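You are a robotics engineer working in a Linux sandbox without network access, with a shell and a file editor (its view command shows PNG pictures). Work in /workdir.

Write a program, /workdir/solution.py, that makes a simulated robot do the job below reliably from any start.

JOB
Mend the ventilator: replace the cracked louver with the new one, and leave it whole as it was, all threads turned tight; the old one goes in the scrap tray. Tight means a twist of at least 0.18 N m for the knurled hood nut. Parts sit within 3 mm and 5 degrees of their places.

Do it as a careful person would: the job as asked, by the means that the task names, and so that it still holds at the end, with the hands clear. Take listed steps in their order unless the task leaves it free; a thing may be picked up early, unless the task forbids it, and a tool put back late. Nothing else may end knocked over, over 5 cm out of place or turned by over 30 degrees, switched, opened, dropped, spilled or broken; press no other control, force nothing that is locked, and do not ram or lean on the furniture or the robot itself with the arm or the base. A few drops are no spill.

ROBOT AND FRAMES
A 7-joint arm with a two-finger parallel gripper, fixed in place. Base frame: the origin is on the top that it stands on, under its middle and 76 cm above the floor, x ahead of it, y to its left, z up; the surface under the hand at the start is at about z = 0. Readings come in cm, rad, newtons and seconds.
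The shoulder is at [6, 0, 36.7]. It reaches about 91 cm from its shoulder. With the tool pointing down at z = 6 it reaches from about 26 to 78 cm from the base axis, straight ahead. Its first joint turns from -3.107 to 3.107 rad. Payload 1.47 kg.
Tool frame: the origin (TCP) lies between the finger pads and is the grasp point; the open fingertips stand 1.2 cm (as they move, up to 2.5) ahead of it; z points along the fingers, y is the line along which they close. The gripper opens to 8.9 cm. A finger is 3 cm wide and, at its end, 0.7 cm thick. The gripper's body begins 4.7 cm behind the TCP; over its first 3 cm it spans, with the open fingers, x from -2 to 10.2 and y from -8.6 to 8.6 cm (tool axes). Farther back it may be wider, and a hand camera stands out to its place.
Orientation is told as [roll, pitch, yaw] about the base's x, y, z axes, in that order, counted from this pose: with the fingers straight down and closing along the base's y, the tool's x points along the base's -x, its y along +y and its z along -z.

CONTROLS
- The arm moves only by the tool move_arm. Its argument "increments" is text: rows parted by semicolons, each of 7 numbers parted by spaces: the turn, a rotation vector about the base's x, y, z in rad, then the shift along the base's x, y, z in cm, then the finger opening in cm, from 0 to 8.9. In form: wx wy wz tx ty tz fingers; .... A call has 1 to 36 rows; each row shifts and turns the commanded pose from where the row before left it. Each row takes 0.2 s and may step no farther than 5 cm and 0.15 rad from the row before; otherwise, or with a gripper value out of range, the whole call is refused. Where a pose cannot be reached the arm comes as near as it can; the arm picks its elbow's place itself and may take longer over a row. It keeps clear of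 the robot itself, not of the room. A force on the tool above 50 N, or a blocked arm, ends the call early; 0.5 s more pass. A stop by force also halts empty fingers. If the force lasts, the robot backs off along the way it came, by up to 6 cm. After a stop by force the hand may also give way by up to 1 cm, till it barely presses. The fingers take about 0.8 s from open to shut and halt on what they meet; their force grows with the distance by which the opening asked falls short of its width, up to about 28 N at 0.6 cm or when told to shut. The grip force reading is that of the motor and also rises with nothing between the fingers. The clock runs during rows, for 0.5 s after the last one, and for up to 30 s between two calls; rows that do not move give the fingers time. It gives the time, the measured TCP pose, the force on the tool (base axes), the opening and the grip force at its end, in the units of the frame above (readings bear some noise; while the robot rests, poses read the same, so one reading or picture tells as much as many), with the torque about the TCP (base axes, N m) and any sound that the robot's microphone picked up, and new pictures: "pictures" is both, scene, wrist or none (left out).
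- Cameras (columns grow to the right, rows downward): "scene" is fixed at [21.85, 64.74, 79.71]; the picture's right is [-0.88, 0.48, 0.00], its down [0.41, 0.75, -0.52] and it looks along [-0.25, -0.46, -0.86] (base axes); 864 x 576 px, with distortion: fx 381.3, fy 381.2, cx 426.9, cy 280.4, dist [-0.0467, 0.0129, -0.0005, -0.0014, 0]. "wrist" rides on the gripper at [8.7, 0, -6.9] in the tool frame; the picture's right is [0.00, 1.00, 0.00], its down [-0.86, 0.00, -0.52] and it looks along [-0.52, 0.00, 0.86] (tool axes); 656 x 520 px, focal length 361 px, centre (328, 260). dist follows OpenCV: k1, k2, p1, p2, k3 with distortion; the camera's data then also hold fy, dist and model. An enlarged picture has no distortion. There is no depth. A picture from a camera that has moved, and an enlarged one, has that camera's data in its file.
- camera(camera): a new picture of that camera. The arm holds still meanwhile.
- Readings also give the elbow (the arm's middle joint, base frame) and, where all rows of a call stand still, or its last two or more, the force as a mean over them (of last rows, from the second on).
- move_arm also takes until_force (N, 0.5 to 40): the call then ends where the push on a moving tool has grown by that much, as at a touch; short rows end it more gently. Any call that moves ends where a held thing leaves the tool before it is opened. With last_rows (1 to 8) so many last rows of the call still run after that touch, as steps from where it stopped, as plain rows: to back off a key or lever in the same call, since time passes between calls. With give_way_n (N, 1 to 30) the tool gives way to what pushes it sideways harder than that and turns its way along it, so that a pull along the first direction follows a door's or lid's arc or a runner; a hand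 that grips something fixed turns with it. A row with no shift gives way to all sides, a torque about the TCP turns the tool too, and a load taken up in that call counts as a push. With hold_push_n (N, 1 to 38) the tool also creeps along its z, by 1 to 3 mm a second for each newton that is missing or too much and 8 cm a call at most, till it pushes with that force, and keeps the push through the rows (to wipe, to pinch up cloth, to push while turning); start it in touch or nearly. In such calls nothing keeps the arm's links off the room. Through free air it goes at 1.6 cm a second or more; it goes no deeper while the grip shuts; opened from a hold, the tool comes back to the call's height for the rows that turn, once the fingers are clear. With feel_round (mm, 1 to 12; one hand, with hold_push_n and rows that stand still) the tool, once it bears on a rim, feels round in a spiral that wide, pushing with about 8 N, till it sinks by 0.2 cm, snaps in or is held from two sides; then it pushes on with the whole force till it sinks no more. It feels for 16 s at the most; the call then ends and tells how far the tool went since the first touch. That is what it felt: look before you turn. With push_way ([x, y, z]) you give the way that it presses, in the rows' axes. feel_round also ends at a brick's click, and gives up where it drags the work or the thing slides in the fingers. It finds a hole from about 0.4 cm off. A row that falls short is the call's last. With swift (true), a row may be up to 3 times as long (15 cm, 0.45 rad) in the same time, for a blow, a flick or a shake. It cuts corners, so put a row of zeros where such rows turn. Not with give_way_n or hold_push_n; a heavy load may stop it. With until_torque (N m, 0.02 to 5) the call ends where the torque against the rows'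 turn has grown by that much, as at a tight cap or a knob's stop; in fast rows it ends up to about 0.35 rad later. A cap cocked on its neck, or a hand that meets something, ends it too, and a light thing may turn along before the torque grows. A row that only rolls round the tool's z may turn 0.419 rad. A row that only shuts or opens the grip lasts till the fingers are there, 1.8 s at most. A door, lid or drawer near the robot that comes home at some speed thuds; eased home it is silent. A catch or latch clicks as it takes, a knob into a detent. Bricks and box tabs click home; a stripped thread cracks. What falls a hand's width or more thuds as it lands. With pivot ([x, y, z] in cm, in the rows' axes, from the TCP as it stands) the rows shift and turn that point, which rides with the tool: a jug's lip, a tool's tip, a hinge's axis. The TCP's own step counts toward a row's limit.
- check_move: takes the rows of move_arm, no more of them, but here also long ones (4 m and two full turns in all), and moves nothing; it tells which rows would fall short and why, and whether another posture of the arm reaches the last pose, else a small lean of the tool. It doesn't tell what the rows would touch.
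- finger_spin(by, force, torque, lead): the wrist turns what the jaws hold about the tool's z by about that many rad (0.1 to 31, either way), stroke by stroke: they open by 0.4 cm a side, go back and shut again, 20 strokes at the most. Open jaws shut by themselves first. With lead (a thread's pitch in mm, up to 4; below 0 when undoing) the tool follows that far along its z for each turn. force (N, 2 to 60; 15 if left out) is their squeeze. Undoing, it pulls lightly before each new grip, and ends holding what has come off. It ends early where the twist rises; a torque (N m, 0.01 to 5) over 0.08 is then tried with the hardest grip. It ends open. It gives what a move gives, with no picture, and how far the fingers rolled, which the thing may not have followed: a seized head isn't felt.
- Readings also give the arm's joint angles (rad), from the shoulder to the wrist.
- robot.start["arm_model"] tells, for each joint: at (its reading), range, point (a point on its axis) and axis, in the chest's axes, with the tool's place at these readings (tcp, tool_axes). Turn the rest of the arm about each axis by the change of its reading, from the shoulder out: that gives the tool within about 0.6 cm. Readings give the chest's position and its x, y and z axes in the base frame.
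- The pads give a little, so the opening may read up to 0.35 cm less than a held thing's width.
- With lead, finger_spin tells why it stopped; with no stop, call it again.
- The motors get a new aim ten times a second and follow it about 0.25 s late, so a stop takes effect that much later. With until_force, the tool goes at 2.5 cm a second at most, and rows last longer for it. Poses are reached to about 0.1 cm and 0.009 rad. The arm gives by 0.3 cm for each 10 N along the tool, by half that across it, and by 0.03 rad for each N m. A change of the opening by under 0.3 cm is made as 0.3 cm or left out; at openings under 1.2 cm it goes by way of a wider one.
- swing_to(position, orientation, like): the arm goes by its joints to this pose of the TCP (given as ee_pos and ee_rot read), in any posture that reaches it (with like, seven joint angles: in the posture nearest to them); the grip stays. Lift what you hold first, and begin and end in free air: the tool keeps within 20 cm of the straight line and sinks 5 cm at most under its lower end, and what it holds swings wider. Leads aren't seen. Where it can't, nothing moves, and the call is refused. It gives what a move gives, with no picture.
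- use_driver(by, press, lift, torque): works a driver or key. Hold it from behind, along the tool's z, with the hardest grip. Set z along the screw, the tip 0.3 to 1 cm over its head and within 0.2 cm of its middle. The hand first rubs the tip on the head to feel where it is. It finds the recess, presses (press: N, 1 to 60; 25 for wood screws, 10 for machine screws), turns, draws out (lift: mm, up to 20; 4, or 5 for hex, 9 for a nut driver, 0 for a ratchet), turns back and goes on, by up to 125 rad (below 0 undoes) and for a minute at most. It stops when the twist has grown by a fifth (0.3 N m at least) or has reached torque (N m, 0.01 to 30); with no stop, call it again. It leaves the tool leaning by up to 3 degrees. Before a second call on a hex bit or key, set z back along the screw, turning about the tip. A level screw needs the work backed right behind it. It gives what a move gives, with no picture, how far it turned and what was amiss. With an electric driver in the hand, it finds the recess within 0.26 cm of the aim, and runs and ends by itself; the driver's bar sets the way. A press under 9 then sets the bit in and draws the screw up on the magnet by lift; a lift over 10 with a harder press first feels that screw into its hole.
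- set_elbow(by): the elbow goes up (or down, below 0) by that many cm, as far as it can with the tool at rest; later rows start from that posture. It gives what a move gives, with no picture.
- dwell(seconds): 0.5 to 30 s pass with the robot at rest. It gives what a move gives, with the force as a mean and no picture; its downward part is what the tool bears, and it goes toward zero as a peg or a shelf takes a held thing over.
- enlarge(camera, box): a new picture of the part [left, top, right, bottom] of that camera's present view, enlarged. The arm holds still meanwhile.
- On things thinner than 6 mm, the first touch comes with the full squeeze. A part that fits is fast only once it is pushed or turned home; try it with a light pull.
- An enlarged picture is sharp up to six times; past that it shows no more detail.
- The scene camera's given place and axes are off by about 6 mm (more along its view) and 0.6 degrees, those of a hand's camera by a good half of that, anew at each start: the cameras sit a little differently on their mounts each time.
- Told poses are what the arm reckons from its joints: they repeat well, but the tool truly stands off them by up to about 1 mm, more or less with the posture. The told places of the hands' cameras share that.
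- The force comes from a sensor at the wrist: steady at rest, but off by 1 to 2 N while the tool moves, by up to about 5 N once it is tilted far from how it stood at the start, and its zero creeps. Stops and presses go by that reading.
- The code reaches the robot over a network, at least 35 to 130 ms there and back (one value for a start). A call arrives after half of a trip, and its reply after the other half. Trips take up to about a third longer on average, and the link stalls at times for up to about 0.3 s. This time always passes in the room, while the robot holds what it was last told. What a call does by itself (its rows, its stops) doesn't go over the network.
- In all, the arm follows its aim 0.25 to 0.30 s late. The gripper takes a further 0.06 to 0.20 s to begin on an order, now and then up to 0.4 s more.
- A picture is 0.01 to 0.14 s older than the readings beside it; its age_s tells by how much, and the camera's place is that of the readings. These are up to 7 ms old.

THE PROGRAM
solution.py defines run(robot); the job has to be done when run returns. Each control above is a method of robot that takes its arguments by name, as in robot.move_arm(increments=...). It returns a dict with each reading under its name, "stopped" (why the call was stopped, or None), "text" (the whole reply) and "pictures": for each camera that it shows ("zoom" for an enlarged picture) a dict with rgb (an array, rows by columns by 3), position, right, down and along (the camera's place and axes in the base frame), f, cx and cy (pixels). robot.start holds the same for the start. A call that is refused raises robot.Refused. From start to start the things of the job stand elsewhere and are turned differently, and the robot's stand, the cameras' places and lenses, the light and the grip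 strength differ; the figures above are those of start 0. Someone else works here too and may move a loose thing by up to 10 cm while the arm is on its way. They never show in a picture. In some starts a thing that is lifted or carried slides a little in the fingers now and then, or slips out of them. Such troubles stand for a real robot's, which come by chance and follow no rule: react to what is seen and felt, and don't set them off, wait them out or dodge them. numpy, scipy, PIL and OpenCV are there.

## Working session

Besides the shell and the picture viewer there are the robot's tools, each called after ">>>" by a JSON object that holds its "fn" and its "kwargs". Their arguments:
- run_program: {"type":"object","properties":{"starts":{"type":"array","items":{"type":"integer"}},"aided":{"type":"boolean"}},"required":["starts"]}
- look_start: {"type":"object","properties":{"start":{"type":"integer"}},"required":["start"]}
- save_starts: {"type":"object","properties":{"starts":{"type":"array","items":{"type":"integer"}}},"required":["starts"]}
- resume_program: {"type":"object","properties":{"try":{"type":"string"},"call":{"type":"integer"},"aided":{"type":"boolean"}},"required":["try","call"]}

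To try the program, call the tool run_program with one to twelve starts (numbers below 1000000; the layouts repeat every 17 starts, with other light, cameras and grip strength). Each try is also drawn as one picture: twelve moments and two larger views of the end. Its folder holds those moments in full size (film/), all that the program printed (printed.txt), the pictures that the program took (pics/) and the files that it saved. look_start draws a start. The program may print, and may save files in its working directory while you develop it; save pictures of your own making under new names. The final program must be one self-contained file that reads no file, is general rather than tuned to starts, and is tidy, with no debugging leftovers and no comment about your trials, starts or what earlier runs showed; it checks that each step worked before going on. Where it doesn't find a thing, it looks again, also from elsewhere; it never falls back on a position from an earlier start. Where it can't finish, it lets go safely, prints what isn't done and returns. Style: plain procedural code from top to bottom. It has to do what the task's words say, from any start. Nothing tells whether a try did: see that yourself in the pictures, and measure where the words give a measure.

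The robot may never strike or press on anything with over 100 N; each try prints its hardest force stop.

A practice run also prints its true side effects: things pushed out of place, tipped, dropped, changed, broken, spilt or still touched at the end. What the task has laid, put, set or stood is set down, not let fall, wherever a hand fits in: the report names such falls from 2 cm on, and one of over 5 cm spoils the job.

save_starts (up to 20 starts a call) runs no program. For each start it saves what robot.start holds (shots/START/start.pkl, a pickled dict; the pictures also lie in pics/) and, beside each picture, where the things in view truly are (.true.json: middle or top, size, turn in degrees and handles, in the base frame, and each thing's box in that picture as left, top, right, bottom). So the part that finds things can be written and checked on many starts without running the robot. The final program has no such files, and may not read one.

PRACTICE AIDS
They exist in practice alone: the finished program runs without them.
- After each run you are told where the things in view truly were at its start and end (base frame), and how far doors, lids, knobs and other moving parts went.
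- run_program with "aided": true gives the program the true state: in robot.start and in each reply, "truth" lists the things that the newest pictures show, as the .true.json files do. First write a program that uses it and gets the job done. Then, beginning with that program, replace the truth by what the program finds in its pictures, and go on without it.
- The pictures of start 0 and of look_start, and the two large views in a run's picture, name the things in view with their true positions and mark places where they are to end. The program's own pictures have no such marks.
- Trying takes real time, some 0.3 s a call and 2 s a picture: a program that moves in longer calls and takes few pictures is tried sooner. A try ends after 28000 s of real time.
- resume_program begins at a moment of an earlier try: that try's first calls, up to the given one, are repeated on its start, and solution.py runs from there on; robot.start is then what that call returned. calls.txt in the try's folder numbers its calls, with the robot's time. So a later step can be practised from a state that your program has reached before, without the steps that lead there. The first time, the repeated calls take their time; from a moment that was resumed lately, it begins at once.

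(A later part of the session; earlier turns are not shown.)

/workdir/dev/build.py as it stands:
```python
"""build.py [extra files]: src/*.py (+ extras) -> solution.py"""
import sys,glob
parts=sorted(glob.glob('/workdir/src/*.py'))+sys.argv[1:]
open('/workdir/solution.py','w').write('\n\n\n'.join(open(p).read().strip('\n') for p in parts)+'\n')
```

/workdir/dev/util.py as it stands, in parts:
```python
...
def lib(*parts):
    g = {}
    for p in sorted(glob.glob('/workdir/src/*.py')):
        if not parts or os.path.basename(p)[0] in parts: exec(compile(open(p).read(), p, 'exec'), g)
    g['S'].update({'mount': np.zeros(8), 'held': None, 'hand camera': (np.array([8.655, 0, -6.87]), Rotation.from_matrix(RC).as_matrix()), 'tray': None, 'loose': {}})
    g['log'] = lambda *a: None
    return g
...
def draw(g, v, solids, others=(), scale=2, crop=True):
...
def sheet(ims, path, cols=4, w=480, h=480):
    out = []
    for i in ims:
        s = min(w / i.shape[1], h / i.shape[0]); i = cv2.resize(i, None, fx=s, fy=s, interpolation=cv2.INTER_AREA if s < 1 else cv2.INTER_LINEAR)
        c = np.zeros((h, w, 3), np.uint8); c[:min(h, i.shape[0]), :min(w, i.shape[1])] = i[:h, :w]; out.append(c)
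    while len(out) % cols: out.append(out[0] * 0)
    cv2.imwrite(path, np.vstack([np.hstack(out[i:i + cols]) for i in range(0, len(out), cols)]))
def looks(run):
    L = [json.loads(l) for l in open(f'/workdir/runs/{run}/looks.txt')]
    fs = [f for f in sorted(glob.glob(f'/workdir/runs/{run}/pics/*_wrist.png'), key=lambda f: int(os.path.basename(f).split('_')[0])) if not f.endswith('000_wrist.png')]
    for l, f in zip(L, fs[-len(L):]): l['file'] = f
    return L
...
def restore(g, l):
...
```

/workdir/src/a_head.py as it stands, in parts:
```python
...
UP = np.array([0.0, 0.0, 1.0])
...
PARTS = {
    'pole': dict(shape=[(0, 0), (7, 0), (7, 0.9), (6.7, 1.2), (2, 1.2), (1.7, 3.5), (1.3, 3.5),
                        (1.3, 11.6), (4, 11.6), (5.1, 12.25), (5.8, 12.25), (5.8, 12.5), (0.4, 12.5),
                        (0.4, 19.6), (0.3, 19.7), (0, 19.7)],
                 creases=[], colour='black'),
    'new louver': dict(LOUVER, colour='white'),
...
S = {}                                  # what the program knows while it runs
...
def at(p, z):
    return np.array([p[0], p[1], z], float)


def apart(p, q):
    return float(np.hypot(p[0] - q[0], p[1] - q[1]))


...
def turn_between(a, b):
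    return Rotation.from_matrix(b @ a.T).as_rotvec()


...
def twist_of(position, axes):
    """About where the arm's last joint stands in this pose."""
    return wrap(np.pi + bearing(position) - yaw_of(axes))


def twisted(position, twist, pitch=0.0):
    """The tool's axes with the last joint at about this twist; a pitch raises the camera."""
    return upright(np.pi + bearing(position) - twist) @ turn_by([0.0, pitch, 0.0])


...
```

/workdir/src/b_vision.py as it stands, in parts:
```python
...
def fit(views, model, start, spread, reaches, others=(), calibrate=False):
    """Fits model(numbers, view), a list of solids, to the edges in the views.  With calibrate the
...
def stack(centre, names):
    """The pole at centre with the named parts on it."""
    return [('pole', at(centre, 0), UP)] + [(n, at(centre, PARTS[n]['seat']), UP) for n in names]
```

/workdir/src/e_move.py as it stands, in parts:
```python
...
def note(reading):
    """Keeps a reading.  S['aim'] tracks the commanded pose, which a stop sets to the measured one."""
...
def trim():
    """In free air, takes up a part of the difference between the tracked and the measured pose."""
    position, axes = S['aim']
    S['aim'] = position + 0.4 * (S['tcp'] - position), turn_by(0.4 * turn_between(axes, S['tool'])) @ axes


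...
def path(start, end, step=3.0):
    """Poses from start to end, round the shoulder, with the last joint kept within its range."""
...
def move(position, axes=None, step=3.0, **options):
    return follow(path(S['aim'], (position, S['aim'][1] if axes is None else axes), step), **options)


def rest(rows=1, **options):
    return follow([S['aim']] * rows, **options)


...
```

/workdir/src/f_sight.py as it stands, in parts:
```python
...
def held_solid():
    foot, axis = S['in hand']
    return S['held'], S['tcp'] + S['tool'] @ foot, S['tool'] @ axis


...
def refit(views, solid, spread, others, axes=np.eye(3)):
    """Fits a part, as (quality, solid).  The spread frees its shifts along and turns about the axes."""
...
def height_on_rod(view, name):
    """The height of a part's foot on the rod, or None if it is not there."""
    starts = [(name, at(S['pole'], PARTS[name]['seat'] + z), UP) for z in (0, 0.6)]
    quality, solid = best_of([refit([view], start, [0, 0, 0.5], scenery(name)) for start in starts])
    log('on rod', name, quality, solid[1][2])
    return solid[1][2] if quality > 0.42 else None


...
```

```bash
cd /workdir; cat > dev/x_entry.py <<'EOF'
def run(robot):
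    np.set_printoptions(suppress=True, precision=2)
    S.update({'robot': robot, 'opening': 0.0, 'held': 'nut', 'pole': np.array([41.85, 33.34, 0]), 'in hand': (np.array([0.03, 0, 2.83]), -UP)})
    note(robot.start)
    F = lambda: np.array(S['reading']['ft_force'])
    print('start', S['tcp'], F(), S['reading']['wrist_torque'])
    axes = twisted(S['pole'], -2.3)
    def over(z, dx=0, dy=0): return at(S['pole'], z) - axes @ (S['in hand'][0] - [dx, dy, 0])
    move(over(20.2), axes, 0.5); rest(3); trim(); zero = F()
    print('zero', zero, [(rest(1), S['reading']['wrist_torque'][2])[1] for _ in range(8)], [(rest(3), S['reading']['wrist_torque'][2])[1] for _ in range(4)])
    for dx, dy in [(0, 0), (0.1, 0), (0.2, 0), (0.3, 0), (-0.1, 0), (-0.2, 0), (0.1, 0.1), (0.1, -0.1), (0.1, 0.2), (0.1, -0.2)]:
        move(over(20.0, dx, dy), axes, 0.5); trim()
        move(over(18.7, dx, dy), axes, 0.15, until_force=4)
        f1 = F() - zero
        rest(2)
        foot = S['tcp'] + S['tool'] @ S['in hand'][0]
        print((dx, dy), 'foot', axes.T @ (foot - at(S['pole'], 19.2)), 'F', axes.T @ f1, axes.T @ (F() - zero))
        move(at(S['aim'][0], over(20.0)[2]), axes, 0.5)
    for opts in (dict(hold_push_n=5, give_way_n=1), dict(hold_push_n=5, feel_round=3)):
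        for dx, dy in [(-0.1, 0), (0.1, 0.2)]:
            move(over(20.0, dx, dy), axes, 0.5); trim()
            move(over(18.7, dx, dy), axes, 0.15, until_force=3)
            t = S['reading']['clock']
            rest(10, **opts)
            foot = S['tcp'] + S['tool'] @ S['in hand'][0]
            print(opts, (dx, dy), 'foot', axes.T @ (foot - at(S['pole'], 19.2)), 'F', axes.T @ (F() - zero), turn_between(axes, S['tool']) * 100, round(S['reading']['clock'] - t, 1), S['reading']['stopped'])
            S['aim'] = S['tcp'], S['tool']
            move(at(S['aim'][0], over(20.0)[2]), axes, 0.5)
EOF
python3 dev/build.py dev/log.py dev/x_entry.py
```

```text
(no output)
```

>>> {"fn": "resume_program", "kwargs": {"try": "016_start107", "call": 153}}

```text
start 107: the program ran to its end; ended at 412 s after 70 calls; force stops 0; side effects: wj hood nut is still touched; picture: runs/017_start107/film.png
truly, at the start (base frame, cm): cover pole middle [41.7, 33.3, 9.9], turned 78.0 degrees; louver middle [53.2, 50.5, 1.7], turned 1.0 degrees; rain hood middle [41.7, 33.3, 16.9], turned 78.0 degrees; knurled hood nut middle [41.7, 33.3, 19.7], turned 78.0 degrees; cracked louver middle [41.7, 33.3, 14.2], turned 78.0 degrees; scrap tray top [51.0, 16.5, 0.4], turned 90.0 degrees; scrap tray middle [51.0, 16.5, 1.4], turned 90.0 degrees
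truly, at the end (base frame, cm): cover pole middle [41.6, 33.1, 9.9], turned 76.0 degrees; louver middle [41.6, 33.2, 14.2], turned 39.0 degrees; rain hood middle [41.6, 33.1, 16.9], turned 77.0 degrees; knurled hood nut middle [41.5, 32.8, 21.3], turned -70.0 degrees; cracked louver middle [50.8, 16.5, 2.1], turned 62.0 degrees; scrap tray top [51.0, 16.5, 0.4], turned 90.0 degrees; scrap tray middle [51.0, 16.5, 1.4], turned 90.0 degrees; blue canvas swatch middle [11.5, 33.8, 1.5], turned 0.0 degrees; teal canvas swatch middle [11.5, 25.3, 1.5], turned 0.0 degrees; swatch rest middle [11.5, 29.5, 0.7], turned 0.0 degrees; grey canvas swatch middle [11.5, 42.3, 1.5], turned 0.0 degrees; yellow canvas swatch middle [11.5, 16.8, 1.5], turned 0.0 degrees
start [41.88 33.32 22.31] [-0.2 -0.6  0. ] [0.07, 0.03, 0.01]
zero [ 0.2 -0.2 -0.1] [0.0, 0.01, 0.0, 0.01, 0.0, 0.0, 0.0, 0.01] [0.01, 0.0, 0.0, 0.01]
(0, 0) foot [ 0.    0.01 -0.31] F [ 0.56 -0.45  0.  ] [ 0.38 -0.24  0.  ]
(0.1, 0) foot [ 0.11  0.01 -0.01] F [ 0.1  -0.01 -0.2 ] [ 0.02  0.2  -0.3 ]
(0.2, 0) foot [ 0.09 -0.03  0.01] F [-0.51 -0.05 -0.6 ] [-2.3  -0.99 -0.2 ]
(0.3, 0) foot [ 0.34  0.03 -0.46] F [ 0.17 -0.32 -0.8 ] [ 0.17 -0.32 -0.5 ]
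(-0.1, 0) foot [-0.09  0.04 -0.46] F [-0.01 -0.1  -0.6 ] [-0.01 -0.1  -0.3 ]
(-0.2, 0) foot [-0.23  0.01 -0.46] F [-0.1   0.01 -0.5 ] [-0.2   0.02 -0.2 ]
(0.1, 0.1) foot [ 0.09  0.1  -0.45] F [ 0.29 -0.13 -0.3 ] [ 0.3  -0.03 -0.3 ]
(0.1, -0.1) foot [ 0.14 -0.14 -0.34] F [ 0.07 -0.31  0.  ] [ 0.06 -0.41  0.  ]
(0.1, 0.2) foot [ 0.08  0.22 -0.47] F [ 0.18 -0.22 -0.5 ] [ 0.19 -0.12 -0.4 ]
(0.1, -0.2) foot [ 0.17 -0.19 -0.25] F [-0.13 -0.29  0.2 ] [ 0.16 -0.42  0.2 ]
{'hold_push_n': 5, 'give_way_n': 1} (-0.1, 0) foot [-0.14  0.08 -0.47] F [ 0.28 -0.23 -5.2 ] [ 0.07 -0.31  0.35] 2.6 None
{'hold_push_n': 5, 'give_way_n': 1} (0.1, 0.2) foot [ 0.07  0.14 -0.45] F [ 0.45 -0.54 -4.9 ] [-0.3   0.03  0.35] 2.6 None
{'hold_push_n': 5, 'feel_round': 3} (-0.1, 0) foot [ 0.23 -0.34 -0.01] F [-1.02  3.11  0.9 ] [ 0.74  0.43 -0.56] 11.6 stopped in row 10: it sank and bears again, or is held from two sides; the commanded pose is now the measured one
{'hold_push_n': 5, 'feel_round': 3} (0.1, 0.2) foot [ 0.27 -0.45 -0.04] F [-1.74  2.87  0.7 ] [ 0.66 -0.46 -0.05] 14.2 stopped in row 10: it sank and bears again, or is held from two sides; the commanded pose is now the measured one
```

```bash
cd /workdir; cat > /tmp/t.py <<'EOF'
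import sys; sys.path.insert(0,'/workdir/dev')
from util import *
np.set_printoptions(suppress=True,precision=2,linewidth=200)
g=lib(); S=g['S']; globals().update({k:v for k,v in g.items() if not k.startswith('__')})
PARTS['rod']=dict(shape=[(0,0),(0.4,0),(0.4,1.1),(0.3,1.2),(0,1.2)],creases=[],waist=0.6)
ims=[]
for run in ['016_start107','016_start106','016_start103','016_start104']:
  print(run)
  for l in looks(run)[6:]:
    if apart(l['ee_pos'],l['pole'])>1 or l['t']>400: continue
    v=restore(g,l); held=[held_solid()] if S['held'] else []
    on=S['on']; c=S['pole']
    lev=height_on_rod(v,'nut') if 'nut' in on else None
    def st(n,names):
        return [(a,at(b,lev) if a=='nut' and lev else b,cc) for a,b,cc in stack(n,names)]
    a,qa=fit([v],lambda n,_:stack(n,on),c[:2],[1,1],[6,3,2,2],held)
    loose=[n for n in on if n!='nut']
    b,qb=fit([v],lambda n,_:st(n[:2],[n_ for n_ in on if n_=='nut'])+st(n[2:],loose)[1:],[*a,*a],[1,1,1,1],[3,2,2],held)
    if 'nut' in on: q,so=refit([v],('nut',at(a,lev or 18.5),UP),[.5,.5],[])
    else: q,so=refit([v],('rod',at(a,18.5),UP),[.3,.3],held)
    print('%4.0f tw %4.1f'%(l['t'],twist_of(S['tcp'],S['tool'])),len(on),S['held'],'all',a,'%.2f'%qa,'pole',b[:2],'parts',b[2:],'%.2f'%qb,so[0],so[1][:2],'%.2f'%q)
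    if S['held']=='nut' and len(ims)<8 : ims.append(draw(g,v,[so],scale=8))
sheet(ims,'/tmp/m.png',4,300,400)
EOF
python3 /tmp/t.py
```

```text
016_start107
  40 tw  2.3 3 None all [41.76 33.33] 0.82 pole [41.76 33.34] parts [41.76 33.33] 0.88 nut [41.77 33.32] 0.89
  76 tw  2.3 3 None all [41.78 33.34] 0.67 pole [41.78 33.34] parts [41.78 33.33] 0.82 nut [41.78 33.33] 0.73
 109 tw  2.3 3 None all [41.79 33.33] 0.72 pole [41.79 33.34] parts [41.78 33.32] 0.81 nut [41.79 33.34] 0.70
 144 tw -2.3 2 nut all [41.78 33.33] 0.80 pole [41.79 33.33] parts [41.77 33.33] 0.79 rod [41.63 33.28] 0.68
 164 tw  0.0 2 None all [41.75 33.32] 0.88 pole [41.74 33.31] parts [41.75 33.32] 0.88 rod [41.74 33.31] 0.94
 174 tw -0.0 1 hood all [41.71 33.32] 0.86 pole [41.71 33.31] parts [41.7  33.34] 0.88 rod [41.71 33.32] 0.00
 193 tw  0.0 1 None all [41.74 33.29] 0.87 pole [41.75 33.28] parts [41.72 33.33] 0.89 rod [41.79 33.3 ] 0.74
 206 tw -0.0 0 cracked louver all [41.75 33.3 ] 0.90 pole [41.75 33.31] parts [41.75 33.3 ] 0.89 rod [41.88 33.41] 0.60
 243 tw -0.0 0 new louver all [41.77 33.3 ] 0.90 pole [41.77 33.3 ] parts [41.77 33.3 ] 0.90 rod [41.89 33.4 ] 0.63
 255 tw -0.0 1 None all [41.75 33.32] 0.83 pole [41.74 33.31] parts [41.78 33.37] 0.89 rod [41.76 33.34] 0.83
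 274 tw  0.0 1 hood all [41.75 33.3 ] 0.83 pole [41.74 33.28] parts [41.79 33.35] 0.84 rod [41.75 33.3 ] 0.00
 284 tw  0.0 2 None all [41.77 33.32] 0.70 pole [41.76 33.31] parts [41.85 33.35] 0.85 rod [41.77 33.32] 0.86
 303 tw -2.2 2 nut all [41.85 33.34] 0.77 pole [41.81 33.33] parts [41.85 33.37] 0.76 rod [41.78 33.31] 0.71
 319 tw  2.3 2 nut all [41.83 33.36] 0.78 pole [41.75 33.33] parts [41.84 33.37] 0.86 rod [41.77 33.25] 0.58
 329 tw -2.2 2 nut all [41.87 33.3 ] 0.76 pole [41.85 33.29] parts [41.88 33.34] 0.78 rod [41.75 33.28] 0.85
 346 tw  2.3 2 nut all [41.81 33.33] 0.78 pole [41.76 33.35] parts [41.84 33.32] 0.83 rod [41.84 33.2 ] 0.64
 355 tw -2.2 2 nut all [41.84 33.3 ] 0.78 pole [41.82 33.31] parts [41.85 33.29] 0.76 rod [41.77 33.29] 0.69
 364 tw -2.2 2 nut all [41.85 33.31] 0.75 pole [41.81 33.33] parts [41.85 33.3 ] 0.77 rod [41.71 33.35] 0.68
 372 tw -2.2 2 nut all [41.83 33.29] 0.79 pole [41.79 33.32] parts [41.83 33.28] 0.78 rod [41.8 33.3] 0.89
 382 tw -2.3 3 None all [41.85 33.33] 0.65 pole [41.85 33.34] parts [41.84 33.31] 0.79 nut [41.83 33.32] 0.70
016_start106
  34 tw  2.3 3 None all [55.99  9.58] 0.85 pole [55.99  9.58] parts [56.    9.58] 0.85 nut [56.01  9.56] 0.67
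  70 tw  2.3 3 None all [56.   9.6] 0.67 pole [55.99  9.59] parts [56.   9.6] 0.81 nut [55.98  9.58] 0.65
 105 tw  2.3 3 None all [55.98  9.59] 0.69 pole [55.97  9.6 ] parts [55.98  9.58] 0.81 nut [55.97  9.62] 0.61
 140 tw -2.3 2 nut all [56.    9.58] 0.90 pole [56.01  9.57] parts [56.    9.59] 0.91 rod [55.9   9.71] 0.67
 161 tw  0.0 2 None all [55.97  9.56] 0.93 pole [55.97  9.56] parts [55.98  9.56] 0.93 rod [56.13  9.58] 0.53
 171 tw -0.0 1 hood all [55.96  9.56] 0.86 pole [55.97  9.56] parts [55.94  9.57] 0.86 rod [55.96  9.56] 0.00
 188 tw -0.0 1 None all [55.97  9.55] 0.89 pole [55.98  9.54] parts [55.96  9.54] 0.90 rod [56.05  9.53] 0.73
 200 tw  0.0 0 cracked louver all [55.97  9.56] 0.89 pole [55.97  9.56] parts [55.97  9.56] 0.89 rod [56.32  9.62] 0.80
 234 tw  0.0 0 new louver all [55.99  9.57] 0.84 pole [55.99  9.57] parts [55.99  9.57] 0.84 rod [56.23  9.58] 0.74
 246 tw  0.0 1 None all [56.    9.57] 0.89 pole [56.    9.57] parts [56.    9.58] 0.89 rod [56.    9.56] 0.78
 263 tw -0.0 1 hood all [55.94  9.56] 0.91 pole [55.94  9.56] parts [55.94  9.57] 0.91 rod [55.94  9.56] 0.00
 274 tw -0.0 2 None all [55.98  9.58] 0.86 pole [55.96  9.56] parts [55.99  9.59] 0.88 rod [55.97  9.56] 0.94
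 293 tw -2.2 2 nut all [56.01  9.61] 0.90 pole [56.   9.6] parts [56.02  9.63] 0.91 rod [55.93  9.7 ] 0.58
 309 tw  2.3 2 nut all [55.99  9.62] 0.82 pole [55.99  9.62] parts [55.99  9.62] 0.82 rod [55.91  9.48] 0.68
 318 tw -2.2 2 nut all [56.    9.59] 0.91 pole [56.    9.58] parts [56.01  9.61] 0.92 rod [56.    9.57] 0.85
 329 tw -2.3 3 None all [56.02  9.61] 0.71 pole [56.01  9.59] parts [56.03  9.63] 0.82 nut [56.01  9.6 ] 0.57
 363 tw -2.3 3 None all [56.02  9.61] 0.64 pole [56.01  9.59] parts [56.05  9.65] 0.84 nut [56.01  9.59] 0.60
 396 tw -2.3 3 None all [56.03  9.6 ] 0.64 pole [56.    9.57] parts [56.04  9.63] 0.82 nut [56.    9.58] 0.55
016_start103
  33 tw  2.3 3 None all [ 33.81 -35.32] 0.85 pole [ 33.81 -35.32] parts [ 33.81 -35.31] 0.84 nut [ 33.79 -35.3 ] 0.75
  70 tw  2.3 3 None all [ 33.81 -35.3 ] 0.68 pole [ 33.81 -35.31] parts [ 33.82 -35.3 ] 0.81 nut [ 33.81 -35.3 ] 0.65
 102 tw  2.3 3 None all [ 33.83 -35.32] 0.74 pole [ 33.82 -35.33] parts [ 33.83 -35.31] 0.81 nut [ 33.81 -35.32] 0.68
 136 tw -2.3 2 nut all [ 33.83 -35.31] 0.87 pole [ 33.83 -35.32] parts [ 33.83 -35.3 ] 0.87 rod [ 33.82 -35.34] 0.92
 156 tw -0.0 2 None all [ 33.79 -35.26] 0.89 pole [ 33.78 -35.27] parts [ 33.79 -35.27] 0.89 rod [ 33.78 -35.26] 0.99
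 165 tw -0.0 1 hood all [ 33.81 -35.27] 0.89 pole [ 33.81 -35.28] parts [ 33.82 -35.27] 0.89 rod [ 33.81 -35.27] 0.00
 183 tw  0.0 1 None all [ 33.81 -35.29] 0.90 pole [ 33.81 -35.3 ] parts [ 33.81 -35.26] 0.91 rod [ 33.8  -35.28] 0.67
 195 tw -0.0 0 cracked louver all [ 33.79 -35.32] 0.92 pole [ 33.79 -35.32] parts [ 33.79 -35.32] 0.92 rod [ 33.91 -35.5 ] 0.70
 229 tw -0.0 0 new louver all [ 33.8 -35.3] 0.91 pole [ 33.8 -35.3] parts [ 33.8 -35.3] 0.91 rod [ 33.8 -35.3] 0.00
 241 tw  0.0 1 None all [ 33.8  -35.31] 0.87 pole [ 33.79 -35.3 ] parts [ 33.85 -35.34] 0.94 rod [ 33.79 -35.3 ] 0.79
 260 tw  0.0 1 hood all [ 33.82 -35.3 ] 0.92 pole [ 33.81 -35.3 ] parts [ 33.85 -35.34] 0.91 rod [ 33.82 -35.3 ] 0.00
 270 tw  0.0 2 None all [ 33.82 -35.33] 0.87 pole [ 33.8  -35.31] parts [ 33.84 -35.37] 0.88 rod [ 33.78 -35.29] 0.92
 288 tw -2.2 2 nut all [ 33.8  -35.34] 0.82 pole [ 33.79 -35.31] parts [ 33.83 -35.36] 0.84 rod [ 33.79 -35.34] 0.78
 305 tw -2.3 3 None all [ 33.83 -35.39] 0.68 pole [ 33.82 -35.35] parts [ 33.85 -35.4 ] 0.82 nut [ 33.82 -35.35] 0.69
 339 tw -2.3 3 None all [ 33.87 -35.35] 0.62 pole [ 33.82 -35.37] parts [ 33.89 -35.37] 0.80 nut [ 33.83 -35.38] 0.61
 378 tw -2.3 3 None all [ 33.87 -35.41] 0.63 pole [ 33.85 -35.34] parts [ 33.93 -35.38] 0.80 nut [ 33.86 -35.35] 0.66
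016_start104
  40 tw  2.3 3 None all [52.89 24.81] 0.85 pole [52.89 24.82] parts [52.89 24.82] 0.84 nut [52.89 24.82] 0.62
  76 tw  2.3 3 None all [52.87 24.82] 0.70 pole [52.86 24.82] parts [52.86 24.82] 0.84 nut [52.85 24.81] 0.66
 109 tw  2.3 3 None all [52.88 24.8 ] 0.70 pole [52.87 24.81] parts [52.88 24.8 ] 0.81 nut [52.87 24.81] 0.66
 143 tw -2.3 2 nut all [52.9  24.78] 0.86 pole [52.9  24.78] parts [52.89 24.79] 0.86 rod [52.92 24.78] 0.92
 162 tw  0.0 2 None all [52.87 24.8 ] 0.91 pole [52.87 24.8 ] parts [52.87 24.8 ] 0.91 rod [52.96 24.87] 0.50
 172 tw  0.0 1 hood all [52.82 24.85] 0.84 pole [52.82 24.85] parts [52.79 24.83] 0.88 rod [52.82 24.85] 0.00
 190 tw -0.0 1 None all [52.82 24.8 ] 0.86 pole [52.84 24.8 ] parts [52.8 24.8] 0.87 rod [52.82 24.79] 0.88
 203 tw  0.0 0 cracked louver all [52.85 24.81] 0.83 pole [52.85 24.81] parts [52.85 24.81] 0.83 rod [52.91 24.84] 0.61
 234 tw -0.0 0 new louver all [52.84 24.82] 0.81 pole [52.84 24.82] parts [52.84 24.82] 0.80 rod [52.92 24.84] 0.66
 246 tw -0.0 1 None all [52.87 24.8 ] 0.81 pole [52.86 24.8 ] parts [52.89 24.82] 0.83 rod [52.87 24.8 ] 0.81
 264 tw  0.0 1 hood all [52.89 24.82] 0.90 pole [52.88 24.82] parts [52.89 24.82] 0.90 rod [52.89 24.82] 0.00
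 274 tw  0.0 2 None all [52.89 24.81] 0.84 pole [52.84 24.8 ] parts [52.93 24.82] 0.89 rod [53.02 24.9 ] 0.60
 292 tw -2.2 2 nut all [52.89 24.82] 0.85 pole [52.85 24.81] parts [52.91 24.83] 0.89 rod [52.87 24.8 ] 0.86
 303 tw -2.3 3 None all [52.88 24.8 ] 0.61 pole [52.89 24.8 ] parts [52.78 24.81] 0.84 nut [52.89 24.81] 0.67
 337 tw -2.3 3 None all [52.88 24.83] 0.59 pole [52.88 24.83] parts [52.79 24.82] 0.83 nut [52.87 24.83] 0.60
 370 tw -2.3 3 None all [52.88 24.8 ] 0.58 pole [52.88 24.81] parts [52.8  24.82] 0.79 nut [52.88 24.82] 0.60
```

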